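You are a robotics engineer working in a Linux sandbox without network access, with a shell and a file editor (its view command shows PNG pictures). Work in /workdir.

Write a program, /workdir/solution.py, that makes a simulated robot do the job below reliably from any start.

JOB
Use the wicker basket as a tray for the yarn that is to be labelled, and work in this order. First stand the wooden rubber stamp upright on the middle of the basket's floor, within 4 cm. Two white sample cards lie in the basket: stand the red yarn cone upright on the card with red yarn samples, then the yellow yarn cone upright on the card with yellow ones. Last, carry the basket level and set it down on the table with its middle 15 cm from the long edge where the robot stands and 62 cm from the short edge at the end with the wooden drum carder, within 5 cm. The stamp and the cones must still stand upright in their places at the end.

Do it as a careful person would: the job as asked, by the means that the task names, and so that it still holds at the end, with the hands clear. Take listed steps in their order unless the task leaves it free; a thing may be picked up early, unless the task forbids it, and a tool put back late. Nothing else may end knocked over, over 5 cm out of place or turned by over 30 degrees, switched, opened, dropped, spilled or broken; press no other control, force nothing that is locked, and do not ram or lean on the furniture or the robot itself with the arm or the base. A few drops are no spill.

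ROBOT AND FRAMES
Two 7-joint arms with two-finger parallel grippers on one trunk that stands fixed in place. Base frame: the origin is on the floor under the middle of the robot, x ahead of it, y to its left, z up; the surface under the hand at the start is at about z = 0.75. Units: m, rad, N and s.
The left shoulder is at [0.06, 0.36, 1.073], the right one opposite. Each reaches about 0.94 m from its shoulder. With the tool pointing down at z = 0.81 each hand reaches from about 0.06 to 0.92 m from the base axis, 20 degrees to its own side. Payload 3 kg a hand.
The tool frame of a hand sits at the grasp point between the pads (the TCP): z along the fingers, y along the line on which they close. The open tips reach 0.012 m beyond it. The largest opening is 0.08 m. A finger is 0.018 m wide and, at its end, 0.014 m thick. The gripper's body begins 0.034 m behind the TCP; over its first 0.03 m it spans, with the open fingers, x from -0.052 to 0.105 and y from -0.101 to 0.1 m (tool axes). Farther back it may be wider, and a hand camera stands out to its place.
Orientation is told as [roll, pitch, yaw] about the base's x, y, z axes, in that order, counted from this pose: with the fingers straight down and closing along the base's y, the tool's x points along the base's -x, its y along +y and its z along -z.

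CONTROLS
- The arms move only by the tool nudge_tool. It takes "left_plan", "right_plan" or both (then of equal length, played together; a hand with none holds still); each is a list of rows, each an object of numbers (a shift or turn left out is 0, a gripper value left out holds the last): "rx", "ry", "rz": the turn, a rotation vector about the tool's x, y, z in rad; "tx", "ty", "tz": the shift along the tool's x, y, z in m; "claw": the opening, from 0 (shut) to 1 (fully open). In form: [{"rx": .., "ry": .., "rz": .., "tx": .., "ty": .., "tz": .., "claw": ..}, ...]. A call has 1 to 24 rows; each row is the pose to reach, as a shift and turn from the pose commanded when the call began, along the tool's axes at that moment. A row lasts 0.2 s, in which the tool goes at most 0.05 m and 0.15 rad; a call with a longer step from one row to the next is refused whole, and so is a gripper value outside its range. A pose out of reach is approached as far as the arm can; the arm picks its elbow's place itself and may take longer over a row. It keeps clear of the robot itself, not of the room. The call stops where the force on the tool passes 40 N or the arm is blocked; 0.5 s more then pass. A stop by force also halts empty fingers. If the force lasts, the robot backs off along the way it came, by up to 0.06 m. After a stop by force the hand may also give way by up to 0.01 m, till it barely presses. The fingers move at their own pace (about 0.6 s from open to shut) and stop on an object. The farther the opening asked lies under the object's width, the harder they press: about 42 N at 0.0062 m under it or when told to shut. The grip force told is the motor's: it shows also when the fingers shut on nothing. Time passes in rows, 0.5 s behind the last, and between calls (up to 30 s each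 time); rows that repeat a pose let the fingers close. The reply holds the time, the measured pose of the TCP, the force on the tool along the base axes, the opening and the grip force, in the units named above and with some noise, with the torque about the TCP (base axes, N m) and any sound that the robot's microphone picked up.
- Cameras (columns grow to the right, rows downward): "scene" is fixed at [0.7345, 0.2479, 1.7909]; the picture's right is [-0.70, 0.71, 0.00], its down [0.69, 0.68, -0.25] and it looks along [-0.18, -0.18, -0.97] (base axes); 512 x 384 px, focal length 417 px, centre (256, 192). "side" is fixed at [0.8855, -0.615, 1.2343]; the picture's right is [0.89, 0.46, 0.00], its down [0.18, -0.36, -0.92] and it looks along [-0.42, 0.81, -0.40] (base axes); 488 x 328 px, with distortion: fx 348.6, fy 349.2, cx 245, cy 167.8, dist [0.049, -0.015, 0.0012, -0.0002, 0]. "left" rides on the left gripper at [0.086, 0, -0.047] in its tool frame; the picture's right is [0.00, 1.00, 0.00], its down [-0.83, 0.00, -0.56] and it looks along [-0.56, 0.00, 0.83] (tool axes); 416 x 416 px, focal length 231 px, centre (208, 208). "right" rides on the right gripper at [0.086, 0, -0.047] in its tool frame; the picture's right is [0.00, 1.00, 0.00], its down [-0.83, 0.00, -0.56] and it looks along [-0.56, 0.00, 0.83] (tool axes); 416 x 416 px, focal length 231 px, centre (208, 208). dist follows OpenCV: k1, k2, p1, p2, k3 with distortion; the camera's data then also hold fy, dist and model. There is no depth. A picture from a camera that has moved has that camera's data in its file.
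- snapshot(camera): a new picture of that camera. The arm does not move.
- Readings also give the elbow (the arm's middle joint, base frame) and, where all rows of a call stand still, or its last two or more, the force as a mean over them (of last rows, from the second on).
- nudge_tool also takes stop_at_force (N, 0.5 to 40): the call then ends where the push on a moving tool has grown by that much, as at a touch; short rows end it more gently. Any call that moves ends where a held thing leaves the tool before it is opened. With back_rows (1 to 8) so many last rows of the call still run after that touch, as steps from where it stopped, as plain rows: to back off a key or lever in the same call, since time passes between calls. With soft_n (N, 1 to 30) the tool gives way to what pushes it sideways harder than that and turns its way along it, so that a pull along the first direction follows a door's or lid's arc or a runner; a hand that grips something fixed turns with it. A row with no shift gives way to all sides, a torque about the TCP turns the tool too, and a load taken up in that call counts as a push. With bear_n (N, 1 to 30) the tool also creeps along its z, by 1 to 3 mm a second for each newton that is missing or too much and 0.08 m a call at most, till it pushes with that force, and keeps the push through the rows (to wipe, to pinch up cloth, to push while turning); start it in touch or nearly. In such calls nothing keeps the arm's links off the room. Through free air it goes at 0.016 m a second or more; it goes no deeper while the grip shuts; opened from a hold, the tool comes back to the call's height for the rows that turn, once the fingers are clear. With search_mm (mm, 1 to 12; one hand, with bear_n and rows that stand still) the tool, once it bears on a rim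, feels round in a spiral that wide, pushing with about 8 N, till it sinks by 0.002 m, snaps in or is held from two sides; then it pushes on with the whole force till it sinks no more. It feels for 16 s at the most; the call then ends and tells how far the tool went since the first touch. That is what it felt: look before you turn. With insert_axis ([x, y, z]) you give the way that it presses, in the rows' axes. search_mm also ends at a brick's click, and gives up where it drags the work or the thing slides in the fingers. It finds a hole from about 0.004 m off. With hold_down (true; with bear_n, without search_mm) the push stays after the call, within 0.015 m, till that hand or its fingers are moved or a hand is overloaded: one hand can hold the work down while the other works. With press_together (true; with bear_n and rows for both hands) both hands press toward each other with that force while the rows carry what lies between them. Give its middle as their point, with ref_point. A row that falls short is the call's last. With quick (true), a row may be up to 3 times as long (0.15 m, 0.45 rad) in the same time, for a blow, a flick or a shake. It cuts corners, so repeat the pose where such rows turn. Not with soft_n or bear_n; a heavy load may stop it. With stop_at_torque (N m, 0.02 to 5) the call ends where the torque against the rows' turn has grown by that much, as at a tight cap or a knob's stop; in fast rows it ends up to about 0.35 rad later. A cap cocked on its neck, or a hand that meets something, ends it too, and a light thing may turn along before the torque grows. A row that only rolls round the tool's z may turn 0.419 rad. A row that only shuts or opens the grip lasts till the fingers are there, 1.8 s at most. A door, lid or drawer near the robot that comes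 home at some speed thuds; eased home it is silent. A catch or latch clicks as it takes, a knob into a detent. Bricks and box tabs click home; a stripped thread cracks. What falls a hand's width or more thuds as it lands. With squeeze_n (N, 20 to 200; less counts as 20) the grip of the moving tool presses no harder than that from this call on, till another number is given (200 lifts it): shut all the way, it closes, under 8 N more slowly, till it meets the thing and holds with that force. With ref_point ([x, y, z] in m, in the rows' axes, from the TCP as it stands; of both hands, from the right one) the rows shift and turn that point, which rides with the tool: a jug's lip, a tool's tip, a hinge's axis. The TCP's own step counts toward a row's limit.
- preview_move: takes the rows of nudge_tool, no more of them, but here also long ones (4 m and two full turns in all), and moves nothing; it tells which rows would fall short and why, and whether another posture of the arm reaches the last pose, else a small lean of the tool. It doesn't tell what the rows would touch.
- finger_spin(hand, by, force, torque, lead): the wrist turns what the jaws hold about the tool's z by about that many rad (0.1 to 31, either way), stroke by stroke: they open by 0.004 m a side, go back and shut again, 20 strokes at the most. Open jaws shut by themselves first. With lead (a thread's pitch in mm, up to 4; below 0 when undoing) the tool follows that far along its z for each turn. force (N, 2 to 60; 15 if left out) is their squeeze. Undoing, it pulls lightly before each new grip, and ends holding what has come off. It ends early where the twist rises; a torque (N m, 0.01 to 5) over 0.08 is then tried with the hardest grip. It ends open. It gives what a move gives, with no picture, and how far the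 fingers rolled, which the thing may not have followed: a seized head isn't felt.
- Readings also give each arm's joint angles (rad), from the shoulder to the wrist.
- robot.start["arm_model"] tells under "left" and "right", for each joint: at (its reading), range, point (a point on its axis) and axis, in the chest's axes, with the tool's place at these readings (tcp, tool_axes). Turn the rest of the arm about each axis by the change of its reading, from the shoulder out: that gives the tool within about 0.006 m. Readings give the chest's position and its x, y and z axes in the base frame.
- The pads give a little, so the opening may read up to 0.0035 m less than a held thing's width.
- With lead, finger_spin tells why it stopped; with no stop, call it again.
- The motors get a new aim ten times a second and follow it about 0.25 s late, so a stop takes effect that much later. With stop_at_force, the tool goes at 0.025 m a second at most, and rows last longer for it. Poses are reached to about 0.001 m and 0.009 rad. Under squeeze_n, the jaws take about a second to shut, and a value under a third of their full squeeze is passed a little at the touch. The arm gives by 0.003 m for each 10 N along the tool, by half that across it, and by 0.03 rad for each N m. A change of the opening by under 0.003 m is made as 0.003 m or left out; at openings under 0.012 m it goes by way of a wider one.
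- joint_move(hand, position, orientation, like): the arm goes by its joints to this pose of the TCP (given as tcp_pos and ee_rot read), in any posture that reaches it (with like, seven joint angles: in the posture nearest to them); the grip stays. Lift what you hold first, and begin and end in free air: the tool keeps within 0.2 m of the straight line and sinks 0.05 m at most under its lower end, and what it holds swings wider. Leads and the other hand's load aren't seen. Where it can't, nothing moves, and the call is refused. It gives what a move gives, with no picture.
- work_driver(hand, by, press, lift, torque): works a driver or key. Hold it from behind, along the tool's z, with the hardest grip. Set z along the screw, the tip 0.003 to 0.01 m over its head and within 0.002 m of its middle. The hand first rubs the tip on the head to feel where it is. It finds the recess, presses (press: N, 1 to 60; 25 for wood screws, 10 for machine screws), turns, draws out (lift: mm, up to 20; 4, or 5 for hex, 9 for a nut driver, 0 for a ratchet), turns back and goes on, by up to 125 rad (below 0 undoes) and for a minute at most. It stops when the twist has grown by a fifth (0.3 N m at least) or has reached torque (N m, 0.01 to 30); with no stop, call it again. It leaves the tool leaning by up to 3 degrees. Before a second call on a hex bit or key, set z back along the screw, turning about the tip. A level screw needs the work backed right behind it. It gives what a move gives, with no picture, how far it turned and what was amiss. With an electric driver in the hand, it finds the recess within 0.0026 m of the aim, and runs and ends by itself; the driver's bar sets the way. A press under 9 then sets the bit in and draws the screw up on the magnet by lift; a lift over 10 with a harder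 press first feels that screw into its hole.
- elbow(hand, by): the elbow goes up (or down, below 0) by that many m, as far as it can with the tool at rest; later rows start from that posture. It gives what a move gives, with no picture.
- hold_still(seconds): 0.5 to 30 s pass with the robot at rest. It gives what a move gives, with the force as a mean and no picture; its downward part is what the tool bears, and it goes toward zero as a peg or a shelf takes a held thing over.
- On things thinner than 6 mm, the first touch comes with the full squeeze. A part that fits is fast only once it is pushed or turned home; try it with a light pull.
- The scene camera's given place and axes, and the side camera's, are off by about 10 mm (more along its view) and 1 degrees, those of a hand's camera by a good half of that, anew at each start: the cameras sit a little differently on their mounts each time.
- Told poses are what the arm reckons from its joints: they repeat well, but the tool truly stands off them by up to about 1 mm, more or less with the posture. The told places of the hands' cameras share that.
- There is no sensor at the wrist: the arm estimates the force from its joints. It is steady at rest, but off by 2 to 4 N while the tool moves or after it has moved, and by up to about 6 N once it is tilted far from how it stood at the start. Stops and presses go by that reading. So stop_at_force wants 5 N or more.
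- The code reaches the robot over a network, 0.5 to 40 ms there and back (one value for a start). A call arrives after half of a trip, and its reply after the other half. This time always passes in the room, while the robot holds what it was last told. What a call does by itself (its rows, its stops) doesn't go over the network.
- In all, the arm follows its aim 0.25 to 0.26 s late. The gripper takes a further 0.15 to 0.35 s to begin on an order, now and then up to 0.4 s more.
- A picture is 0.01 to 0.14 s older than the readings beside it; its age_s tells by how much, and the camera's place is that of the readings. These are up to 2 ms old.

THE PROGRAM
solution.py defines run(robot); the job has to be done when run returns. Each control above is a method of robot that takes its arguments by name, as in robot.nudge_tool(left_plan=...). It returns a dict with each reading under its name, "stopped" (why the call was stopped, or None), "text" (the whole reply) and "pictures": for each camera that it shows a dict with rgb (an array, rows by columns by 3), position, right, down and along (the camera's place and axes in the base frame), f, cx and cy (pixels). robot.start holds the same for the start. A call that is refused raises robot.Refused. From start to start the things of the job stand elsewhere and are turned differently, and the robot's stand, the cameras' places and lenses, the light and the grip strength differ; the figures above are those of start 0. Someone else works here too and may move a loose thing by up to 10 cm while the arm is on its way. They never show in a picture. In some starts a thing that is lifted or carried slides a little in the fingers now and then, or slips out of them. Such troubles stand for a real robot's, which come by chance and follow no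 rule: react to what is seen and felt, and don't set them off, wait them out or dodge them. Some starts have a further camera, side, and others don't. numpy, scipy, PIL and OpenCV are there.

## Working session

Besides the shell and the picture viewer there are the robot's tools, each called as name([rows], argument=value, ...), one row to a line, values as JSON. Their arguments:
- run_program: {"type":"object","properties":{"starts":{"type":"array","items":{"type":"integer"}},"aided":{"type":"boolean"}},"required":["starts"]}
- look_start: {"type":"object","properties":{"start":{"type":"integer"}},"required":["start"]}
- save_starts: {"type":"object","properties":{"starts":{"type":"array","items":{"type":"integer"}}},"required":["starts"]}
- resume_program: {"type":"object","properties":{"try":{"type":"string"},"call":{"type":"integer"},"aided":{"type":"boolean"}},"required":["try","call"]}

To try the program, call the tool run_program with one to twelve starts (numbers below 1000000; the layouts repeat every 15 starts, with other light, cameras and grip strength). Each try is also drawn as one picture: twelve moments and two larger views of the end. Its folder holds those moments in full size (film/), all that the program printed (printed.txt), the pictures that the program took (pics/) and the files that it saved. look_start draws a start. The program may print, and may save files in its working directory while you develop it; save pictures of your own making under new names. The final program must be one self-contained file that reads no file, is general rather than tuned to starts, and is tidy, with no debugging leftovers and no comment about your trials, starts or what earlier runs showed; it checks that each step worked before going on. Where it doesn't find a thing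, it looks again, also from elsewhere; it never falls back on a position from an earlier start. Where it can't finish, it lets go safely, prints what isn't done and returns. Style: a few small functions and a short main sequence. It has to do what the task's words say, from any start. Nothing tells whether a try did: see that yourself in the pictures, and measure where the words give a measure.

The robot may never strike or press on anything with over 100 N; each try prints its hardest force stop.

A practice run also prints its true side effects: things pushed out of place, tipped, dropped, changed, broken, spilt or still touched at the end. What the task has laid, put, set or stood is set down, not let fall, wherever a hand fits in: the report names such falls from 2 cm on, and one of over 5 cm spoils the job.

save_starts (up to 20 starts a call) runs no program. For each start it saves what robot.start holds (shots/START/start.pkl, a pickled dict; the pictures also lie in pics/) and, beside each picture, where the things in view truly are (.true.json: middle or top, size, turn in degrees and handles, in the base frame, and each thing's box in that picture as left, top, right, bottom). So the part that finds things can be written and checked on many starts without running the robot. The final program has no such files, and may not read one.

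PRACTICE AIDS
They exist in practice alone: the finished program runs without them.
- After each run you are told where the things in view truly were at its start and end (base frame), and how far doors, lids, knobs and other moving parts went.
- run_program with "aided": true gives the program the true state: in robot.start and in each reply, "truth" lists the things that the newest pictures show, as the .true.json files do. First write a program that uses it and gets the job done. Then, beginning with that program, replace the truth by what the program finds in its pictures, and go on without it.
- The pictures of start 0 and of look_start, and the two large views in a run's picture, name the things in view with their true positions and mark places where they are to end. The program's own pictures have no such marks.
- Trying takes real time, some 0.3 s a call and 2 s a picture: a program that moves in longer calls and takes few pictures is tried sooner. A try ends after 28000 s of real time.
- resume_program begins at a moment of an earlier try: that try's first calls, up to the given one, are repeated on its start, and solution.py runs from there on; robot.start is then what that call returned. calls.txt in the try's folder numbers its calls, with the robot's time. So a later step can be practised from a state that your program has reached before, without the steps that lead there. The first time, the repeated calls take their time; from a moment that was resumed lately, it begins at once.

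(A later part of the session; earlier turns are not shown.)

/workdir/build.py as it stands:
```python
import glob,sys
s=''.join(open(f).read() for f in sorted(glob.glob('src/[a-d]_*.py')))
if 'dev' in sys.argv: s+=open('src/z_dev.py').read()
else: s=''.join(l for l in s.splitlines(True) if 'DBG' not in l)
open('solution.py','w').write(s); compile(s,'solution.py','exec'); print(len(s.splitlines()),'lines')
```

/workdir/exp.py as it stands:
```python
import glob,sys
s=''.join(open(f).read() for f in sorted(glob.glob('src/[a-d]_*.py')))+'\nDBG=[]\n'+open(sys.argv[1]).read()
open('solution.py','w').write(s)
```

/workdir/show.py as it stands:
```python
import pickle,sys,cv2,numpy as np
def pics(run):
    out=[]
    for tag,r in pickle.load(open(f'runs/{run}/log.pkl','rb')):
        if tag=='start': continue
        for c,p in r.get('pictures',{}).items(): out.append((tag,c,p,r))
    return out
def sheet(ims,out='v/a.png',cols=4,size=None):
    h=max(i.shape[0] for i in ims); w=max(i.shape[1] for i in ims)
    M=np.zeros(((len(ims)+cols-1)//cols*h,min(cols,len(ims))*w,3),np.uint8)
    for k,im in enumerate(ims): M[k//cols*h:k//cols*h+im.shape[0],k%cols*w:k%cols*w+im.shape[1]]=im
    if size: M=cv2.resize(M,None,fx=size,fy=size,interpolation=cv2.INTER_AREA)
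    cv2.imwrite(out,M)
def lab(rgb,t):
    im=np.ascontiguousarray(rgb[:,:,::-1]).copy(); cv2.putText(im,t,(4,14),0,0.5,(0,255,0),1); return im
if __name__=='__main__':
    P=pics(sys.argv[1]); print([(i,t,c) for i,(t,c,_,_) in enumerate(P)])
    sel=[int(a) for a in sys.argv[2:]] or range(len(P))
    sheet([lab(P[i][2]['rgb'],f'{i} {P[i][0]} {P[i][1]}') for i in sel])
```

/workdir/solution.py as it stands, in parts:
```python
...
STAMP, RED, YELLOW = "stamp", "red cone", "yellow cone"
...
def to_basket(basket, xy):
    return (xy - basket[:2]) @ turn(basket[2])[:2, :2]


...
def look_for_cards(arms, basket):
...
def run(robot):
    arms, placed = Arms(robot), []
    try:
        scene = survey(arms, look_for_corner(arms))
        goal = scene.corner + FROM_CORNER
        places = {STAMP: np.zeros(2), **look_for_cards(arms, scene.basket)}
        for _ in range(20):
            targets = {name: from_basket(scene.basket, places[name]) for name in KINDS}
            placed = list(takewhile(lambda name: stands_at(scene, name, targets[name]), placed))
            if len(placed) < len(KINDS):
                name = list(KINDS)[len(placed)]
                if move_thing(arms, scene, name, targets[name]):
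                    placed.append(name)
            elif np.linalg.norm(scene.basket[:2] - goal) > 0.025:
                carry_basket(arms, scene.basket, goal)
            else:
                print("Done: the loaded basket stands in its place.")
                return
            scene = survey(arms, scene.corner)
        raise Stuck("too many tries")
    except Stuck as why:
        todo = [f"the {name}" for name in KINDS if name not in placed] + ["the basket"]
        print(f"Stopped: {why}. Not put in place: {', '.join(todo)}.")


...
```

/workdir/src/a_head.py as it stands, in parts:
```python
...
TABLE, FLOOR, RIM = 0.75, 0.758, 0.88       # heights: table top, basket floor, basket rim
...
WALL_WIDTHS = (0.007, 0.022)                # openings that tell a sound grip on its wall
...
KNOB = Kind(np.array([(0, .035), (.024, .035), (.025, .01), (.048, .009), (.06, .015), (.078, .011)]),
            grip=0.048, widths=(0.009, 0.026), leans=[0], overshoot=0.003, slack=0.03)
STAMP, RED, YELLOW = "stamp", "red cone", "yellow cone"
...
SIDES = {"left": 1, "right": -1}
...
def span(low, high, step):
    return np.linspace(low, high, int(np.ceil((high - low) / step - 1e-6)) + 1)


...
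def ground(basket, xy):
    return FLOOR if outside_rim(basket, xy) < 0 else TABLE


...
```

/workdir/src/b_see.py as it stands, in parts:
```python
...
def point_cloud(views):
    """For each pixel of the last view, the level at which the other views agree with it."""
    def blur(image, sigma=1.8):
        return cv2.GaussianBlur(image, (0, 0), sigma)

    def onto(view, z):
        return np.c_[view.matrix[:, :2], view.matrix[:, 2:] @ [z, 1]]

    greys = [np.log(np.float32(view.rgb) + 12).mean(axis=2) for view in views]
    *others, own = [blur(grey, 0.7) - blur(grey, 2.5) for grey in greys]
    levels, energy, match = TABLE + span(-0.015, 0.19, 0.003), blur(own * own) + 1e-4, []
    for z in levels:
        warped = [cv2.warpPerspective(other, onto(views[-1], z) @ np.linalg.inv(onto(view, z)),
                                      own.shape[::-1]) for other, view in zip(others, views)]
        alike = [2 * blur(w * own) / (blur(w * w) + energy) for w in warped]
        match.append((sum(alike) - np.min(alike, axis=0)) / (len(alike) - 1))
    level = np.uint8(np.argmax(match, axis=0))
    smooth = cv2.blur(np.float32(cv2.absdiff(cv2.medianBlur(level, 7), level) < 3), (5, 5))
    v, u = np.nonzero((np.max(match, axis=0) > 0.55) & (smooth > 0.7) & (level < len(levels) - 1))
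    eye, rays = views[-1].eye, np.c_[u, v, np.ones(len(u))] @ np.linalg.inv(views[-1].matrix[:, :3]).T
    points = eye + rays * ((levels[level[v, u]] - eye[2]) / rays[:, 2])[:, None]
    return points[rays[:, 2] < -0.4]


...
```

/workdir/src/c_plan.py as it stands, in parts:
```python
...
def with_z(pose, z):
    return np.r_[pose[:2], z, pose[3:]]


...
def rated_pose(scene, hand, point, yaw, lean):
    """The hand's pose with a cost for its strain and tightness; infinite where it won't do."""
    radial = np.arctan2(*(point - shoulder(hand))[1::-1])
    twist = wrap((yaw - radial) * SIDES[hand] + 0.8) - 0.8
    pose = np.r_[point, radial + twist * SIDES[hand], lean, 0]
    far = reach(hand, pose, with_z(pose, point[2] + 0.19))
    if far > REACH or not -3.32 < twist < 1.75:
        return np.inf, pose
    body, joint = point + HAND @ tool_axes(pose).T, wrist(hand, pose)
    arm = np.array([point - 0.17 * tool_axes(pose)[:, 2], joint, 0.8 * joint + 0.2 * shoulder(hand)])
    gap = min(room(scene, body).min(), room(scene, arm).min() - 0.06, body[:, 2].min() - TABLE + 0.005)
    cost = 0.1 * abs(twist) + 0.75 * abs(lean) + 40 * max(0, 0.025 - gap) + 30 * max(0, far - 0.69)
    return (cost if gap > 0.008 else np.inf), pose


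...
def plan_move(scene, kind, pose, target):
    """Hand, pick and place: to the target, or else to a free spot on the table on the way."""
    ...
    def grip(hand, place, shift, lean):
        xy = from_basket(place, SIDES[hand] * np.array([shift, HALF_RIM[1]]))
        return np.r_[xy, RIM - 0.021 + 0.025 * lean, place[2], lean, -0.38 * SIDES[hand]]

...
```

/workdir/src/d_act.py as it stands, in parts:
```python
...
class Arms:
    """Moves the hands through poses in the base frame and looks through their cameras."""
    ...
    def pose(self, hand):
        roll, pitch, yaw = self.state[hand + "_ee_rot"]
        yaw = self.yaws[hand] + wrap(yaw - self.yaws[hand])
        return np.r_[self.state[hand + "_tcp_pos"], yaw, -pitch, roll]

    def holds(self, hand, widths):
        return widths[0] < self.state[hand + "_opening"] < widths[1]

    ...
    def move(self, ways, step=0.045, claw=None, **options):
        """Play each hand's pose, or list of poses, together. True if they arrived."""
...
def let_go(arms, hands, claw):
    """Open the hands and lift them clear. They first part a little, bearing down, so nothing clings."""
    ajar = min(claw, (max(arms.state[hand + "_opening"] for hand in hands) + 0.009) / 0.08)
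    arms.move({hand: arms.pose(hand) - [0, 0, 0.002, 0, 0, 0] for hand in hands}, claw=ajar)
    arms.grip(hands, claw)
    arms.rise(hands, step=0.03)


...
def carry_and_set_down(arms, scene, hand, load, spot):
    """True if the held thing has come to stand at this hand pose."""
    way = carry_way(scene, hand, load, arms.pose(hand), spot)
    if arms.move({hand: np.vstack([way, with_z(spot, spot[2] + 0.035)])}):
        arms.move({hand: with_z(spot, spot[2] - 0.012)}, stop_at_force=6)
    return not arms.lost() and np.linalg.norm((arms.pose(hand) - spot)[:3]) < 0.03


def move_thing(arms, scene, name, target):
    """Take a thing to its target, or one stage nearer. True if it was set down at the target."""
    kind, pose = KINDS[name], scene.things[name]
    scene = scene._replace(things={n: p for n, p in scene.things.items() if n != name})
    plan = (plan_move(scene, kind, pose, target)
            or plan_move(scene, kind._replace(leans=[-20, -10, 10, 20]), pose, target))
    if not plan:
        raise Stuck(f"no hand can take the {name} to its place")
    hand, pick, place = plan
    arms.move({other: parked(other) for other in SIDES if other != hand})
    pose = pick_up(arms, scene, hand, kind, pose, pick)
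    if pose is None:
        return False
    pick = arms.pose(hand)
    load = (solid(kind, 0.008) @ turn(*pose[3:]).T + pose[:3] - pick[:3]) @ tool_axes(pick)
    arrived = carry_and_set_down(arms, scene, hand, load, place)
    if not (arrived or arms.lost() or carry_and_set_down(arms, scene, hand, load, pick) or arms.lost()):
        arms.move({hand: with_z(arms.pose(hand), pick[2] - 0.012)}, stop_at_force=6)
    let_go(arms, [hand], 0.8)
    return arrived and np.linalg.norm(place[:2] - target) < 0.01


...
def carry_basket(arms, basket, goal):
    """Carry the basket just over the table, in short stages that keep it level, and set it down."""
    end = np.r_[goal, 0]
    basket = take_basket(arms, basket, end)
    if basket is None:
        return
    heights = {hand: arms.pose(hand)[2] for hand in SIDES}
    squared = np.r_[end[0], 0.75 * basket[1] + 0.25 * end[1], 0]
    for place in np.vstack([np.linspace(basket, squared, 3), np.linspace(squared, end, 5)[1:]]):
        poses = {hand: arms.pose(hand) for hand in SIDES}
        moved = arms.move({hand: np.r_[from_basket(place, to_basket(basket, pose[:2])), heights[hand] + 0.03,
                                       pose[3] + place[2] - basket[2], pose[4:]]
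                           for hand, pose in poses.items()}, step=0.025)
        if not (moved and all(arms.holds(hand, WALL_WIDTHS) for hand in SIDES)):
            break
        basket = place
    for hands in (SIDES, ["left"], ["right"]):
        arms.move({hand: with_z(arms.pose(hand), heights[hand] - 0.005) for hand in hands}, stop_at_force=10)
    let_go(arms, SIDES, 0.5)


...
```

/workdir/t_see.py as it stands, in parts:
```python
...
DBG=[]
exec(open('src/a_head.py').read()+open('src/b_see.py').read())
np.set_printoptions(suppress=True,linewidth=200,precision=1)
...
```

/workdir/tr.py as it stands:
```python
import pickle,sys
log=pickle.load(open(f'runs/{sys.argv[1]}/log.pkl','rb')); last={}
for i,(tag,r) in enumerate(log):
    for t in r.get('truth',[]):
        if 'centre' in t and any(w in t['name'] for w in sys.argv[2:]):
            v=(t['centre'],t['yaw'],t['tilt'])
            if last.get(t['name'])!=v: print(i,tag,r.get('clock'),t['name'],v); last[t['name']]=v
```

```bash
cd /workdir; cat > t_age.py <<'E'
from t_pl import *
C=pickle.load(open('closes.pkl','rb')); X=[]
for c in C:
    p=np.float64(c['pts']); near=p[(np.linalg.norm(p[:,:2]-c['true'],axis=1)<0.12)&(p[:,2]<0.77)]
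    X.append((np.mean(c['age']),(np.mean(near[np.abs(near[:,2]-np.median(near[:,2]))<0.005,2])-ground(c['b'],c['true']))*1000,c['rot'][2],c['off'][2]*1000))
X=np.array(X); print(np.corrcoef(X.T)); print(C[0]['age'],C[5]['age'],C[9]['age'])
for run in sorted({c['run'] for c in C}): print(run,'%.2f'%np.mean([x[0] for x,c in zip(X,C) if c['run']==run]),[(c['h'][0],round(float(x[1]))) for x,c in zip(X,C) if c['run']==run])
E
python3 t_age.py
```

```text
[[ 1.    0.05  0.04  0.08]
 [ 0.05  1.   -0.27  0.02]
 [ 0.04 -0.27  1.    0.01]
 [ 0.08  0.02  0.01  1.  ]]
[0.031, 0.025, 0.024, 0.042, 0.053] [0.027, 0.033, 0.021, 0.042, 0.047] [0.014, 0.022, 0.047, 0.022, 0.021]
010_start0 0.04 [('r', -5), ('l', -6), ('l', -5), ('l', 3)]
010_start10 0.04 [('r', -6), ('l', 4), ('l', -3), ('l', -3)]
010_start4 0.02 [('r', 2), ('l', -6), ('l', -4), ('l', -6)]
018_start100 0.04 [('r', -4), ('l', -9), ('l', -9), ('l', -9)]
018_start101 0.04 [('r', -1), ('l', -3), ('l', -1), ('l', -6), ('l', -4), ('l', -3)]
018_start102 0.04 [('r', -2), ('l', -5), ('l', -1), ('l', 0)]
018_start103 0.04 [('l', -13)]
018_start104 0.03 [('r', -1), ('l', -2), ('l', -3), ('l', -4)]
018_start105 0.03 [('r', 1), ('l', -9), ('l', -7), ('l', -6)]
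018_start106 0.04 [('l', -4), ('l', -2), ('l', 0)]
018_start107 0.09 [('r', -6), ('l', -1), ('l', 0), ('l', -1)]
026_start103 0.03 [('r', -2), ('l', -1), ('l', -1), ('l', -3)]
026_start108 0.03 [('r', -3), ('l', -1), ('l', -4), ('l', -1), ('l', -6)]
026_start109 0.03 [('r', -4), ('l', -4), ('l', -4), ('l', 0)]
026_start110 0.10 [('r', -9), ('r', 0), ('l', -3)]
026_start111 0.04 [('l', -5), ('l', -6), ('l', -6), ('l', 0)]
026_start112 0.03 [('r', 0), ('l', -6), ('l', -4), ('l', -5), ('l', -6)]
026_start113 0.03 [('l', -4), ('l', -4), ('l', -4)]
026_start114 0.03 [('r', -6), ('l', 0), ('r', -3), ('r', -2), ('l', -9)]
```

```bash
cd /workdir; python3 - <<'E'
p='src/b_see.py'; s=open(p).read()
s=s.replace('''    """For each pixel of the last view, the level at which the other views agree with it."""''','''    """The last view's pixels at the level where the other views agree, scaled to fit the table."""''')
s=s.replace("span(-0.015, 0.19, 0.003)","span(-0.021, 0.189, 0.003)")
s=s.replace('''    points = eye + rays * ((levels[level[v, u]] - eye[2]) / rays[:, 2])[:, None]
''','''    z = levels[level[v, u]]
    scale = (eye[2] - TABLE) / (eye[2] - np.percentile(np.r_[TABLE, z[z < TABLE + 0.025]], 40))
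    points = eye + rays * (scale * (z - eye[2]) / rays[:, 2])[:, None]
''')
open(p,'w').write(s)
p='src/a_head.py'; s=open(p).read()
s=s.replace("overshoot=0.003","overshoot=0.002")
open(p,'w').write(s)
E
cat > e3.py <<'E'
def run(robot):
    a=Arms(robot); h='left'; res={}; rng=np.random.default_rng(1); a.yaws[h]=-0.5
    def st():
        t=[t for t in a.state['truth'] if 'stamp' in t['name']][0]; return np.array(t['centre']),t['tilt']
    y=-0.52; M=np.r_[0.61,0.368,0.806,y,0,0]
    for n in range(64):
        c,t=st(); ex=rng.uniform(-4,4); mode=('p2','p4','p2s3','p4s3')[n%4]
        if t>10: print('tipped'); break
        p=np.r_[c[:2]+ex/1000*np.array([np.cos(y),np.sin(y)]),0.806,y,0,0]
        a.move({h:p},claw=0.8); a.grip([h],0,squeeze_n=40)
        a.move({h:[with_z(p,0.82),with_z(M,0.815)]}); a.move({h:with_z(M,0.794)},stop_at_force=6)
        c=st()[0]; o=a.state[h+'_opening']; f0=a.state[h+'_contact_force'][2]
        a.move({h:a.pose(h)-[0,0,int(mode[1])/1000,0,0,0]},claw=(o+(0.005 if 's3' in mode else 0.009))/0.08); f=a.state[h+'_contact_force'][2]-f0
        if 's3' in mode: a.grip([h],(o+0.013)/0.08)
        d1=int(np.linalg.norm(st()[0]-c)*1000); a.grip([h],0.8); d=int(np.linalg.norm(st()[0]-c)*1000)
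        res.setdefault(mode,[]).append(f'{d1}/{d}'+('' if o<0.016 else 'u')+f'({f:.0f})')
        if d>10: a.move({h:a.pose(h)+[0,0,0.004,0,0,0]}); a.grip([h],0.3); a.grip([h],0.45)
    for k,v in res.items(): print(k,*v)
E
python3 exp.py e3.py
```

```text
(no output)
```

resume_program(try="026_start108", call=110, aided=true)

```text
start 108: the program ran to its end; ended at 623 s after 416 calls; force stops 0; side effects: stamp does not stay where it was left; picture: runs/027_start108/film.png
truly, at the start (base frame, m): rubber stamp middle [0.656, -0.179, 0.789], turned 153.0 degrees; wicker basket middle [0.61, 0.367, 0.815], turned 100.0 degrees; red yarn cone middle [0.673, 0.016, 0.825], turned -11.0 degrees; red yarn sample card middle [0.594, 0.461, 0.759], turned 10.0 degrees; yellow yarn cone middle [0.551, -0.076, 0.825], turned 71.0 degrees; yellow yarn sample card middle [0.626, 0.273, 0.759], turned 10.0 degrees; pine table front strip top [0.62, 0.15, 0.75], turned -90.0 degrees
truly, at the end (base frame, m): rubber stamp middle [0.609, 0.368, 0.797], turned 177.0 degrees; wicker basket middle [0.611, 0.366, 0.815], turned 100.0 degrees; red yarn cone middle [0.673, 0.016, 0.825], turned -11.0 degrees; red yarn sample card middle [0.595, 0.46, 0.759], turned 10.0 degrees; yellow yarn cone middle [0.551, -0.076, 0.825], turned 71.0 degrees; yellow yarn sample card middle [0.627, 0.273, 0.759], turned 10.0 degrees; pine table front strip top [0.62, 0.15, 0.75], turned -90.0 degrees; warp beam middle [0.883, 0.212, 0.764], turned to -0.0 degrees (shut 0.0, open -14.0); warp beam wing nut middle [0.926, 0.38, 0.764], turned to 0.0 degrees (shut 0.0, open 180.0); row counter reset key middle [0.809, 0.63, 0.771], slid to -0.0 (shut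 0.0, open 0.002); row counter middle [0.82, 0.65, 0.759], turned -90.0 degrees; row counter count key middle [0.809, 0.664, 0.771], slid to -0.0 (shut 0.0, open 0.002); grooved heddle bar middle [0.983, 0.187, 0.781], turned 166.0 degrees; tapestry beater comb middle [0.943, 0.652, 0.755], turned -20.0 degrees
truly, parts that move: warp beam turns from 0 (shut) to -14 (open) degrees: -0 at the start, -0 to -0 on the way, -0 at the end; warp beam wing nut turns from 0 (shut) to 180 (open) degrees: 0 at the start, 0 to 0 on the way, 0 at the end; row counter reset key slides from 0 (shut) to 2 (open) mm: -0 at the start, -0 to -0 on the way, -0 at the end; row counter count key slides from 0 (shut) to 2 (open) mm: -0 at the start, -0 to -0 on the way, -0 at the end
p2 4/4(3) 0/0(6) 1/1(3) 2/2(4) 0/0(4) 0/0(5) 3/3(6) 0/0(4) 1/1(4) 5/5(2) 0/0(4) 1/1(4) 0/0(3) 0/0(4) 0/0(2) 0/0(4)
p4 0/0(7) 0/0(7) 0/0(8) 4/4(8) 1/1(6) 0/0(8) 0/0(8) 0/0(7) 0/0(10) 0/0(6) 1/1(6) 0/0(8) 1/0(8) 1/1(8) 0/0(8) 1/1(8)
p2s3 1/1(2) 0/0(4) 1/1(4) 1/1(5) 0/0(4) 2/2(3) 0/0(3) 0/0(4) 1/1(2) 5/5(4) 5/5(4) 0/0(4) 0/0(0) 1/1(5) 1/1(3) 1/1(3)
p4s3 0/0(8) 1/1(8) 0/0(6) 1/1(7) 0/0(9) 1/1(8) 1/1(5) 0/0(8) 0/0(8) 1/1(8) 0/0(10) 1/1(6) 0/0(9) 0/0(8) 1/1(8) 0/0(6)
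```

```bash
cd /workdir; python3 - <<'E'
p='src/d_act.py'; s=open(p).read()
s=s.replace("- [0, 0, 0.002, 0, 0, 0]","- [0, 0, 0.004, 0, 0, 0]")
s=s.replace("arms.move({hand: with_z(spot, spot[2] - 0.012)}, stop_at_force=6)","arms.move({hand: with_z(spot, spot[2] - 0.012)}, step=0.003, stop_at_force=6)")
s=s.replace("""    plan = (plan_move(scene, kind, pose, target)
            or plan_move(scene, kind._replace(leans=[-20, -10, 10, 20]), pose, target))
    if not plan:
""","""    for leans in (kind.leans, (-5, 5), (-10, 10), (-20, 20)):
        plan = plan_move(scene, kind._replace(leans=leans), pose, target)
        if plan:
            break
    else:
""")
open(p,'w').write(s)
p='src/c_plan.py'; s=open(p).read()
s=s.replace("point[2] + 0.19","point[2] + 0.15")
open(p,'w').write(s)
E
grep -A22 "take_basket" runs/026_start112/out.txt | cut -c1-230 | head -16; python3 tr.py 026_start112 basket | tail -12
```

```text
>> take_basket [] [ 0.637  0.302 -0.076] ('basket', (0.72)) cpu 2.1
   #214 241.6 rows 2  [('l', [0.6501, 0.4755, 0.8888], [1.9, -2.0, -2.7], 0.0124), ('r', [0.623, 0.1283, 0.8881], [-0.5, -1.1, -5.3], 0.0122)]  
   #215 242.8 rows 3  [('l', [0.6427, 0.4103, 0.8894], [1.6, -4.1, -5.2], 0.0127), ('r', [0.629, 0.062, 0.888], [-2.3, 2.5, -4.1], 0.0124)]  
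   #216 244.0 rows 3  [('l', [0.6351, 0.3482, 0.8894], [-0.1, 5.1, -2.0], 0.0081), ('r', [0.6352, -0.0065, 0.8881], [0.7, -4.4, -7.8], 0.014)]  
   #217 245.3 rows 4  [('l', [0.635, 0.2495, 0.8892], [1.5, 5.0, -1.6], 0.0078), ('r', [0.6355, -0.1053, 0.8866], [-2.2, -4.2, -7.5], 0.014)]  
   #218 246.7 rows 4  [('l', [0.6349, 0.1512, 0.8896], [2.2, 5.5, -2.2], 0.0078), ('r', [0.635, -0.2035, 0.888], [0.1, -5.1, -6.7], 0.014)]  
   #219 248.0 rows 4  [('l', [0.6346, 0.0523, 0.8885], [0.6, 4.6, -1.1], 0.0078), ('r', [0.6351, -0.3023, 0.8878], [-0.2, -6.8, -6.8], 0.0143)]  
   #220 249.4 rows 4  [('l', [0.6351, -0.0457, 0.8888], [0.0, 5.8, -1.4], 0.0078), ('r', [0.6357, -0.4006, 0.8873], [-2.7, -6.6, -8.5], 0.014)]  
   #221 250.5 rows 1 {'stop_at_force': 10} [('l', [0.6347, -0.0477, 0.8873], [1.7, 0.0, -1.1], 0.0078), ('r', [0.6351, -0.4026, 0.8817], [-0.7, -2.5, -7.5], 0.0138)] stopped in row 1 (left hand): the force on the tool changed by a
   #222 251.6 rows 1 {'stop_at_force': 10} [('l', [0.6346, -0.0482, 0.8873], [1.7, 0.6, -1.1], 0.0078)] stopped in row 1 (left hand): the force on the tool changed by as much as was asked; the commanded pose now li 
   #223 253.5 rows 1 {'stop_at_force': 10} [('r', [0.6357, -0.4058, 0.8586], [-0.6, -3.4, -5.6], 0.0124)] stopped in row 1 (right hand): the force on the tool changed by as much as was asked; the commanded pose now l 
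   #224 254.8 rows 1  [('l', [0.6346, -0.0493, 0.8869], [1.0, -2.2, 0.1], 0.0211), ('r', [0.6356, -0.4027, 0.8564], [0.2, -0.3, -0.7], 0.0213)]  
   #225 255.9 rows 1  [('l', [0.6346, -0.0493, 0.8869], [1.0, -2.3, 0.2], 0.04), ('r', [0.6355, -0.4027, 0.8564], [0.1, -0.2, -0.6], 0.0405)]  
   #226 258.2 rows 5  [('l', [0.6346, -0.0504, 0.9909], [0.3, 0.3, 0.1], 0.04), ('r', [0.6355, -0.4033, 0.9897], [-0.8, -0.2, 0.4], 0.0405)]  
>> carry_basket [] None  cpu 2.2
   #227 259.0 rows 1  [('l', [0.6348, -0.0504, 0.9921], [0.8, -0.4, -0.5], 0.04), ('r', [0.6355, -0.4034, 0.9908], [-1.1, 0.1, 0.2], 0.0405)]  
0 start 0.0 wicker basket ([0.636, 0.3, 0.815], -94.0, 0)
213 move 240.5 wicker basket ([0.636, 0.303, 0.815], -94.0, 0)
214 move 241.6 wicker basket ([0.636, 0.302, 0.845], -94.0, 0)
215 move 242.8 wicker basket ([0.636, 0.236, 0.845], -92.0, 0)
216 move 244.0 wicker basket ([0.635, 0.164, 0.831], -90.0, 5)
217 move 245.3 wicker basket ([0.635, 0.065, 0.83], -90.0, 5)
218 move 246.7 wicker basket ([0.635, -0.033, 0.831], -90.0, 5)
219 move 248.0 wicker basket ([0.635, -0.132, 0.83], -90.0, 5)
220 move 249.4 wicker basket ([0.635, -0.23, 0.83], -90.0, 5)
221 move 250.5 wicker basket ([0.635, -0.232, 0.827], -90.0, 4)
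223 move 253.5 wicker basket ([0.636, -0.232, 0.815], -90.0, 0)
```

```bash
cd /workdir; python3 - <<'E'
import glob,re
for d in sorted(glob.glob('runs/018_*')+glob.glob('runs/026_*')):
    L=open(d+'/out.txt').read().splitlines()
    for i,l in enumerate(L):
        if "'squeeze_n': 200" in l:
            o=[re.findall(r"\], (0\.\d+)\)",x) for x in L[i:i+9] if x.startswith('   #')]
            print(d[5:],' '.join('%d/%d'%(float(a)*1e4,float(b)*1e4) for a,b in o))
E
```

```text
018_start100 127/127 178/127 112/132 115/132 115/132 115/130 100/132 100/135
018_start101 124/124 124/124 124/124 126/124 126/123 127/123 127/124 127/124
018_start102 124/124 124/124 124/124 124/124 124/120 128/120 124/120 124/120
018_start104 124/124 124/124 124/124 126/122 128/124 128/125 127/126 126/126
018_start105 122/122 122/119 122/119 122/119 122/119 122/119 122/115 122/119
018_start106 124/122 130/121 131/115 131/115 131/115 131/112 131/112 131/112
018_start107 126/126 126/126 126/126 126/122 126/122 126/122 126/126 126/126
026_start103 126/125 125/124 125/124 125/122 126/122 126/122 125/122 125/122
026_start108 124/124 124/124 128/124 128/124 128/124 128/124 128/124 128/124
026_start109 122/122 120/120 127/122 127/122 127/124 126/124 126/124 124/124
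026_start110 123/122 123/122 123/122 123/120 123/118 124/118 124/118 124/118
026_start111 122/122 122/122 126/122 130/115 130/115 130/115 130/115 130/115
026_start112 124/122 124/122 127/124 81/140 78/140 78/140 78/143 78/140
026_start113 122/122 122/122 122/122 122/122 125/119 125/119 125/119 125/119
026_start114 123/123 123/122 122/122 127/123 127/123 126/125 126/126 126/126
```

```bash
cd /workdir; python3 - <<'E'
p='src/d_act.py'; s=open(p).read()
s=s.replace("""    squared = np.r_""","""    widths = {hand: arms.state[hand + "_opening"] + np.array([-0.0015, 0.008]) for hand in SIDES}
    squared = np.r_""")
s=s.replace("np.linspace(basket, squared, 3), np.linspace(squared, end, 5)[1:]","np.linspace(basket, squared, 4), np.linspace(squared, end, 9)[1:]")
s=s.replace("if not (moved and all(arms.holds(hand, WALL_WIDTHS) for hand in SIDES)):","if not (moved and all(arms.holds(hand, widths[hand]) for hand in SIDES)):")
s=s.replace('''    """Carry the basket just over the table, in short stages that keep it level, and set it down."""''','''    """Carry the basket just over the table in short stages; set it down at the goal, or if it slides."""''')
open(p,'w').write(s)
E
cat > moved.py <<'E'
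import pickle,glob,sys,numpy as np
n=0
for d in sorted(sum([glob.glob('runs/'+a+'*') for a in sys.argv[1:]],[])):
    try: log=pickle.load(open(d+'/log.pkl','rb'))
    except Exception: continue
    n+=1; last={}; hands=[]; prev=None
    for i,(tag,r) in enumerate(log):
        if 'left_tcp_pos' in r: hands.append([r['left_tcp_pos'],r['right_tcp_pos']])
        for t in r.get('truth',[]):
            if 'centre' in t and t['name'] in('rubber stamp','red yarn cone','yellow yarn cone','wicker basket'):
                c=np.array(t['centre']); k=t['name']
                if k in last and np.linalg.norm(c-last[k][0])>0.012:
                    H=np.array(hands[max(0,last[k][1]-1):]).reshape(-1,3)
                    if H[:,2].min()>0.93: print(d,i,k,last[k][0],c)
                last[k]=(c,len(hands))
print(n,'runs')
E
python3 moved.py 0
```

```text
Traceback (most recent call last):
  File "/workdir/moved.py", line 7, in <module>
    for i,(tag,r) in enumerate(log):
          ^^^^^^^
ValueError: too many values to unpack (expected 2)
```

```bash
cd /workdir; sed -i 's/for i,(tag,r) in enumerate(log):/for i,r in enumerate([[x for x in e if isinstance(x,dict)][-1] if not isinstance(e,dict) else e for e in log]):/' moved.py; python3 moved.py 0
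```

```text
runs/004_start1 18 rubber stamp [ 0.643 -0.222  0.969] [0.636 0.212 0.968]
runs/004_start1 19 rubber stamp [0.636 0.212 0.968] [0.675 0.281 0.773]
runs/004_start10 17 rubber stamp [ 0.679 -0.174  0.778] [ 0.686 -0.172  0.765]
runs/006_start1 10 rubber stamp [ 0.641 -0.22   0.972] [ 0.593 -0.42   0.974]
runs/006_start1 11 rubber stamp [ 0.593 -0.42   0.974] [ 0.64  -0.219  0.972]
runs/006_start1 12 rubber stamp [ 0.64  -0.219  0.972] [ 0.592 -0.42   0.973]
runs/006_start1 13 rubber stamp [ 0.592 -0.42   0.973] [ 0.642 -0.219  0.973]
runs/006_start1 14 rubber stamp [ 0.642 -0.219  0.973] [ 0.592 -0.421  0.973]
runs/006_start1 15 rubber stamp [ 0.592 -0.421  0.973] [ 0.642 -0.219  0.973]
runs/006_start1 27 red yarn cone [ 0.726 -0.008  0.917] [ 0.725 -0.008  1.003]
runs/006_start1 28 red yarn cone [ 0.725 -0.008  1.003] [ 0.676 -0.209  1.003]
runs/006_start1 29 red yarn cone [ 0.676 -0.209  1.003] [ 0.725 -0.009  1.005]
runs/006_start1 30 red yarn cone [ 0.725 -0.009  1.005] [ 0.675 -0.207  0.998]
runs/006_start1 31 red yarn cone [ 0.675 -0.207  0.998] [ 0.725 -0.009  0.998]
runs/006_start1 32 red yarn cone [ 0.725 -0.009  0.998] [ 0.677 -0.209  0.998]
runs/006_start1 33 red yarn cone [ 0.677 -0.209  0.998] [ 0.725 -0.008  0.997]
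runs/006_start1 45 yellow yarn cone [ 0.55  -0.101  0.915] [ 0.548 -0.101  1.006]
runs/006_start1 46 yellow yarn cone [ 0.548 -0.101  1.006] [ 0.498 -0.3    1.006]
runs/006_start1 47 yellow yarn cone [ 0.498 -0.3    1.006] [ 0.549 -0.101  1.006]
runs/006_start1 48 yellow yarn cone [ 0.549 -0.101  1.006] [ 0.5   -0.302  1.006]
runs/006_start1 49 yellow yarn cone [ 0.5   -0.302  1.006] [ 0.549 -0.1    1.005]
runs/006_start1 50 yellow yarn cone [ 0.549 -0.1    1.005] [ 0.499 -0.302  1.006]
runs/006_start1 51 yellow yarn cone [ 0.499 -0.302  1.006] [ 0.549 -0.101  1.001]
runs/006_start1 63 red yarn cone [ 0.725 -0.009  0.914] [ 0.724 -0.008  1.006]
runs/006_start1 64 red yarn cone [ 0.724 -0.008  1.006] [ 0.674 -0.208  1.005]
runs/006_start1 65 red yarn cone [ 0.674 -0.208  1.005] [ 0.726 -0.01   1.002]
runs/006_start1 66 red yarn cone [ 0.726 -0.01   1.002] [ 0.675 -0.208  1.002]
runs/006_start1 67 red yarn cone [ 0.675 -0.208  1.002] [ 0.724 -0.008  1.002]
runs/006_start1 68 red yarn cone [ 0.724 -0.008  1.002] [ 0.675 -0.208  1.001]
runs/006_start1 69 red yarn cone [ 0.675 -0.208  1.001] [ 0.724 -0.009  1.003]
runs/006_start10 10 rubber stamp [ 0.724 -0.265  0.968] [ 0.675 -0.465  0.975]
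runs/006_start10 11 rubber stamp [ 0.675 -0.465  0.975] [ 0.723 -0.264  0.973]
runs/006_start10 12 rubber stamp [ 0.723 -0.264  0.973] [ 0.675 -0.464  0.973]
runs/006_start10 13 rubber stamp [ 0.675 -0.464  0.973] [ 0.725 -0.266  0.973]
runs/006_start10 14 rubber stamp [ 0.725 -0.266  0.973] [ 0.674 -0.464  0.974]
runs/006_start10 15 rubber stamp [ 0.674 -0.464  0.974] [ 0.724 -0.266  0.973]
runs/006_start10 27 red yarn cone [ 0.767 -0.047  0.918] [ 0.766 -0.047  1.007]
runs/006_start10 28 red yarn cone [ 0.766 -0.047  1.007] [ 0.716 -0.247  1.003]
runs/006_start10 29 red yarn cone [ 0.716 -0.247  1.003] [ 0.766 -0.046  1.003]
runs/006_start10 30 red yarn cone [ 0.766 -0.046  1.003] [ 0.716 -0.247  1.004]
runs/006_start10 31 red yarn cone [ 0.716 -0.247  1.004] [ 0.766 -0.046  1.001]
runs/006_start10 32 red yarn cone [ 0.766 -0.046  1.001] [ 0.716 -0.247  1.002]
runs/006_start10 33 red yarn cone [ 0.716 -0.247  1.002] [ 0.765 -0.047  1.001]
runs/006_start10 45 yellow yarn cone [ 0.635 -0.15   0.916] [ 0.635 -0.15   1.005]
runs/006_start10 46 yellow yarn cone [ 0.635 -0.15   1.005] [ 0.586 -0.35   1.006]
runs/006_start10 47 yellow yarn cone [ 0.586 -0.35   1.006] [ 0.634 -0.15   1.001]
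runs/006_start10 48 yellow yarn cone [ 0.634 -0.15   1.001] [ 0.585 -0.351  1.003]
runs/006_start10 49 yellow yarn cone [ 0.585 -0.351  1.003] [ 0.634 -0.15   1.002]
runs/006_start10 50 yellow yarn cone [ 0.634 -0.15   1.002] [ 0.586 -0.349  1.001]
runs/006_start10 51 yellow yarn cone [ 0.586 -0.349  1.001] [ 0.634 -0.149  1.002]
runs/006_start10 63 red yarn cone [ 0.767 -0.045  0.916] [ 0.766 -0.047  1.005]
runs/006_start10 64 red yarn cone [ 0.766 -0.047  1.005] [ 0.716 -0.245  1.004]
runs/006_start10 65 red yarn cone [ 0.716 -0.245  1.004] [ 0.768 -0.047  1.005]
runs/006_start10 66 red yarn cone [ 0.768 -0.047  1.005] [ 0.715 -0.245  1.004]
runs/006_start10 67 red yarn cone [ 0.715 -0.245  1.004] [ 0.765 -0.047  1.005]
runs/006_start10 68 red yarn cone [ 0.765 -0.047  1.005] [ 0.717 -0.245  1.004]
runs/006_start10 69 red yarn cone [ 0.717 -0.245  1.004] [ 0.767 -0.047  0.999]
runs/006_start16 10 rubber stamp [ 0.643 -0.221  0.974] [ 0.593 -0.421  0.973]
runs/006_start16 11 rubber stamp [ 0.593 -0.421  0.973] [ 0.643 -0.221  0.972]
runs/006_start16 12 rubber stamp [ 0.643 -0.221  0.972] [ 0.593 -0.421  0.973]
runs/006_start16 13 rubber stamp [ 0.593 -0.421  0.973] [ 0.643 -0.22   0.973]
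runs/006_start16 14 rubber stamp [ 0.643 -0.22   0.973] [ 0.592 -0.421  0.973]
runs/006_start16 15 rubber stamp [ 0.592 -0.421  0.973] [ 0.644 -0.221  0.973]
runs/006_start16 27 red yarn cone [ 0.727 -0.009  0.915] [ 0.726 -0.01   1.005]
runs/006_start16 28 red yarn cone [ 0.726 -0.01   1.005] [ 0.677 -0.21   1.006]
runs/006_start16 29 red yarn cone [ 0.677 -0.21   1.006] [ 0.726 -0.01   1.006]
runs/006_start16 30 red yarn cone [ 0.726 -0.01   1.006] [ 0.676 -0.208  1.005]
runs/006_start16 31 red yarn cone [ 0.676 -0.208  1.005] [ 0.727 -0.01   1.006]
runs/006_start16 32 red yarn cone [ 0.727 -0.01   1.006] [ 0.677 -0.21   1.006]
runs/006_start16 33 red yarn cone [ 0.677 -0.21   1.006] [ 0.687 -0.068  0.825]
runs/006_start16 43 yellow yarn cone [ 0.549 -0.102  0.915] [ 0.549 -0.103  1.   ]
runs/006_start16 44 yellow yarn cone [ 0.549 -0.103  1.   ] [ 0.499 -0.302  0.999]
runs/006_start16 45 yellow yarn cone [ 0.499 -0.302  0.999] [ 0.55  -0.103  1.   ]
runs/006_start16 46 yellow yarn cone [ 0.55  -0.103  1.   ] [ 0.498 -0.304  1.   ]
runs/006_start16 47 yellow yarn cone [ 0.498 -0.304  1.   ] [ 0.549 -0.103  0.997]
runs/006_start16 48 yellow yarn cone [ 0.549 -0.103  0.997] [ 0.498 -0.303  0.996]
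runs/006_start16 49 yellow yarn cone [ 0.498 -0.303  0.996] [ 0.55  -0.103  0.998]
runs/006_start16 61 red yarn cone [ 0.688 -0.067  0.916] [ 0.688 -0.068  1.004]
runs/006_start16 62 red yarn cone [ 0.688 -0.068  1.004] [ 0.638 -0.268  1.005]
runs/006_start16 63 red yarn cone [ 0.638 -0.268  1.005] [ 0.688 -0.068  1.004]
runs/006_start16 64 red yarn cone [ 0.688 -0.068  1.004] [ 0.639 -0.268  1.005]
runs/006_start16 65 red yarn cone [ 0.639 -0.268  1.005] [0.683 0.004 0.825]
runs/006_start25 10 rubber stamp [ 0.724 -0.266  0.97 ] [ 0.673 -0.466  0.969]
runs/006_start25 11 rubber stamp [ 0.673 -0.466  0.969] [ 0.724 -0.265  0.97 ]
runs/006_start25 12 rubber stamp [ 0.724 -0.265  0.97 ] [ 0.673 -0.464  0.97 ]
runs/006_start25 13 rubber stamp [ 0.673 -0.464  0.97 ] [ 0.724 -0.266  0.969]
runs/006_start25 14 rubber stamp [ 0.724 -0.266  0.969] [ 0.674 -0.465  0.97 ]
runs/006_start25 15 rubber stamp [ 0.674 -0.465  0.97 ] [ 0.723 -0.266  0.97 ]
runs/006_start25 36 yellow yarn cone [ 0.635 -0.15   0.916] [ 0.635 -0.151  1.002]
runs/006_start25 37 yellow yarn cone [ 0.635 -0.151  1.002] [ 0.585 -0.35   1.001]
runs/006_start25 38 yellow yarn cone [ 0.585 -0.35   1.001] [ 0.636 -0.15   1.   ]
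runs/006_start25 39 yellow yarn cone [ 0.636 -0.15   1.   ] [ 0.584 -0.35   1.002]
runs/006_start25 40 yellow yarn cone [ 0.584 -0.35   1.002] [ 0.636 -0.15   0.996]
runs/006_start25 41 yellow yarn cone [ 0.636 -0.15   0.996] [ 0.584 -0.35   0.996]
runs/006_start25 42 yellow yarn cone [ 0.584 -0.35   0.996] [ 0.372 -0.203  0.041]
runs/006_start25 43 yellow yarn cone [ 0.372 -0.203  0.041] [ 0.369 -0.203  0.028]
runs/006_start25 52 red yarn cone [ 0.77  -0.051  0.915] [ 0.769 -0.051  1.005]
runs/006_start25 53 red yarn cone [ 0.769 -0.051  1.005] [ 0.719 -0.251  1.006]
runs/006_start25 54 red yarn cone [ 0.719 -0.251  1.006] [ 0.794 -0.025  0.825]
runs/008_start0 28 rubber stamp [ 0.731 -0.18   0.97 ] [ 0.591 -0.22   0.971]
runs/008_start0 43 rubber stamp [ 0.585 -0.214  0.97 ] [0.689 0.3   0.972]
runs/008_start0 58 red yarn cone [ 0.762 -0.071  1.006] [0.689 0.204 1.005]
runs/008_start0 73 yellow yarn cone [ 0.606 -0.095  1.005] [0.692 0.395 1.   ]
runs/008_start10 28 rubber stamp [ 0.723 -0.265  0.973] [ 0.639 -0.02   0.973]
runs/008_start10 43 rubber stamp [ 0.641 -0.02   0.972] [0.772 0.302 0.973]
runs/008_start10 58 red yarn cone [ 0.767 -0.046  1.004] [0.765 0.397 1.004]
runs/008_start10 73 yellow yarn cone [ 0.635 -0.15   0.998] [0.778 0.208 0.994]
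runs/008_start3 29 rubber stamp [ 0.657 -0.179  0.97 ] [0.612 0.317 0.969]
runs/008_start3 30 rubber stamp [0.612 0.317 0.969] [0.61  0.367 0.97 ]
runs/008_start3 45 red yarn cone [0.673 0.016 1.004] [0.595 0.461 1.004]
runs/008_start3 60 yellow yarn cone [ 0.551 -0.075  1.006] [0.626 0.271 1.004]
runs/009_start11 35 rubber stamp [ 0.61  -0.332  0.97 ] [ 0.59  -0.021  0.97 ]
runs/009_start11 56 rubber stamp [ 0.588 -0.021  0.969] [0.678 0.304 0.968]
runs/009_start11 77 red yarn cone [ 0.734 -0.101  1.005] [0.677 0.398 1.005]
runs/009_start11 98 yellow yarn cone [ 0.58  -0.189  1.   ] [0.656 0.109 0.999]
runs/009_start11 99 yellow yarn cone [0.656 0.109 0.999] [0.658 0.019 0.778]
runs/009_start12 35 rubber stamp [ 0.727 -0.179  0.969] [ 0.591 -0.18   0.97 ]
runs/009_start12 56 rubber stamp [ 0.587 -0.17   0.973] [0.657 0.383 0.973]
runs/009_start12 77 red yarn cone [0.759 0.063 1.005] [0.646 0.477 1.004]
runs/009_start12 98 yellow yarn cone [ 0.644 -0.011  1.002] [0.657 0.188 0.998]
runs/009_start12 99 yellow yarn cone [0.657 0.188 0.998] [0.667 0.096 0.778]
runs/009_start13 36 rubber stamp [ 0.6   -0.248  0.97 ] [0.617 0.167 0.975]
runs/009_start13 37 rubber stamp [0.617 0.167 0.975] [0.619 0.25  0.972]
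runs/009_start13 58 red yarn cone [ 0.667 -0.076  1.005] [0.609 0.343 1.008]
runs/009_start13 79 yellow yarn cone [ 0.551 -0.059  1.004] [0.676 0.267 0.998]
runs/009_start13 80 rubber stamp [0.619 0.251 0.797] [0.652 0.221 0.773]
runs/009_start13 80 yellow yarn cone [0.676 0.267 0.998] [0.683 0.261 0.833]
runs/009_start14 35 rubber stamp [ 0.69  -0.244  0.969] [ 0.591 -0.019  0.969]
runs/009_start14 56 rubber stamp [ 0.591 -0.018  0.972] [0.687 0.289 0.97 ]
runs/009_start14 77 red yarn cone [0.732 0.    1.004] [0.68  0.195 1.008]
runs/009_start14 98 yellow yarn cone [ 0.623 -0.148  1.004] [0.713 0.303 1.   ]
runs/009_start14 99 rubber stamp [0.685 0.29  0.797] [0.67  0.281 0.797]
runs/009_start14 99 yellow yarn cone [0.713 0.303 1.   ] [0.728 0.386 0.788]
runs/009_start15 35 rubber stamp [ 0.732 -0.18   0.969] [ 0.59  -0.22   0.968]
runs/009_start15 56 rubber stamp [ 0.59  -0.22   0.969] [0.688 0.3   0.968]
runs/009_start15 94 red yarn cone [ 0.766 -0.072  1.005] [0.689 0.205 1.005]
runs/009_start15 115 yellow yarn cone [ 0.605 -0.095  1.004] [0.71  0.314 0.997]
runs/009_start15 116 yellow yarn cone [0.71  0.314 0.997] [0.768 0.382 0.786]
runs/009_start2 35 rubber stamp [ 0.699 -0.354  0.973] [ 0.591 -0.059  0.974]
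runs/009_start2 56 rubber stamp [ 0.591 -0.06   0.971] [0.719 0.302 0.972]
runs/009_start2 77 red yarn cone [ 0.738 -0.111  1.005] [0.735 0.081 0.825]
runs/009_start2 95 red yarn cone [0.735 0.081 1.006] [0.727 0.209 1.005]
runs/009_start2 116 yellow yarn cone [ 0.589 -0.231  1.001] [ 0.639 -0.029  0.825]
runs/009_start4 35 rubber stamp [ 0.769 -0.216  0.973] [0.641 0.02  0.972]
runs/009_start4 56 rubber stamp [0.64  0.019 0.968] [0.698 0.284 0.971]
runs/009_start4 77 red yarn cone [ 0.809 -0.062  1.005] [0.701 0.378 1.005]
runs/009_start4 98 yellow yarn cone [ 0.676 -0.089  1.003] [0.686 0.298 0.999]
runs/009_start4 99 yellow yarn cone [0.686 0.298 0.999] [0.625 0.372 0.786]
runs/009_start5 35 rubber stamp [ 0.71  -0.283  0.968] [0.694 0.109 0.969]
runs/009_start5 56 red yarn cone [ 0.741 -0.167  1.004] [0.678 0.203 1.004]
runs/009_start5 77 yellow yarn cone [ 0.618 -0.195  1.004] [ 0.708 -0.087  0.999]
runs/009_start5 78 yellow yarn cone [ 0.708 -0.087  0.999] [ 0.725 -0.178  0.778]
runs/009_start6 35 rubber stamp [ 0.646 -0.157  0.968] [0.603 0.307 0.969]
runs/009_start6 56 red yarn cone [ 0.734 -0.011  1.005] [0.607 0.401 1.005]
runs/009_start6 77 yellow yarn cone [ 0.615 -0.035  1.002] [0.633 0.113 0.998]
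runs/009_start6 78 yellow yarn cone [0.633 0.113 0.998] [0.628 0.017 0.778]
runs/009_start7 35 rubber stamp [ 0.711 -0.135  0.969] [ 0.54 -0.22  0.97]
runs/009_start7 56 rubber stamp [ 0.539 -0.217  0.968] [0.637 0.3   0.971]
runs/009_start7 77 red yarn cone [ 0.735 -0.031  1.004] [0.629 0.204 1.004]
runs/009_start7 98 yellow yarn cone [ 0.597 -0.005  1.003] [0.645 0.15  0.999]
runs/009_start7 99 yellow yarn cone [0.645 0.15  0.999] [0.707 0.216 0.786]
runs/009_start8 36 rubber stamp [ 0.588 -0.173  0.968] [0.623 0.401 0.97 ]
runs/009_start8 37 rubber stamp [0.623 0.401 0.97 ] [0.627 0.457 0.969]
runs/009_start8 58 red yarn cone [ 0.707 -0.056  1.006] [0.63  0.362 1.007]
runs/009_start8 79 yellow yarn cone [ 0.55  -0.068  1.002] [0.676 0.472 0.997]
runs/009_start8 80 yellow yarn cone [0.676 0.472 0.997] [0.704 0.484 0.838]
runs/009_start9 35 rubber stamp [ 0.629 -0.254  0.971] [ 0.59  -0.219  0.97 ]
runs/009_start9 56 rubber stamp [ 0.59  -0.221  0.974] [0.69  0.201 0.973]
runs/009_start9 77 red yarn cone [ 0.777 -0.093  1.004] [0.692 0.106 1.005]
runs/009_start9 98 yellow yarn cone [ 0.585 -0.089  1.003] [0.728 0.052 0.999]
runs/009_start9 99 yellow yarn cone [0.728 0.052 0.999] [0.761 0.128 0.786]
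41 runs
```

```bash
cd /workdir; python3 build.py dev; python3 - <<'E'
s=open('solution.py').read()
s=s.replace("arms, placed = Arms(robot), []","arms, placed = Arms(robot), [STAMP, RED]")
s=s.replace("**look_for_cards(arms, scene.basket)}","RED: np.array([0, .095]) * np.sign(to_basket(scene.basket, scene.things[RED][:2])[1]), YELLOW: np.array([0, -.095]) * np.sign(to_basket(scene.basket, scene.things[RED][:2])[1])}")
open('solution.py','w').write(s)
E
cp solution.py lying_test.py; for s in 5 6 11 12; do tail -1 runs/009_start$s/calls.txt; done
```

```text
741 lines
95 104.4 s snapshot
95 96.1 s snapshot
116 131.8 s snapshot
116 133.9 s snapshot
```

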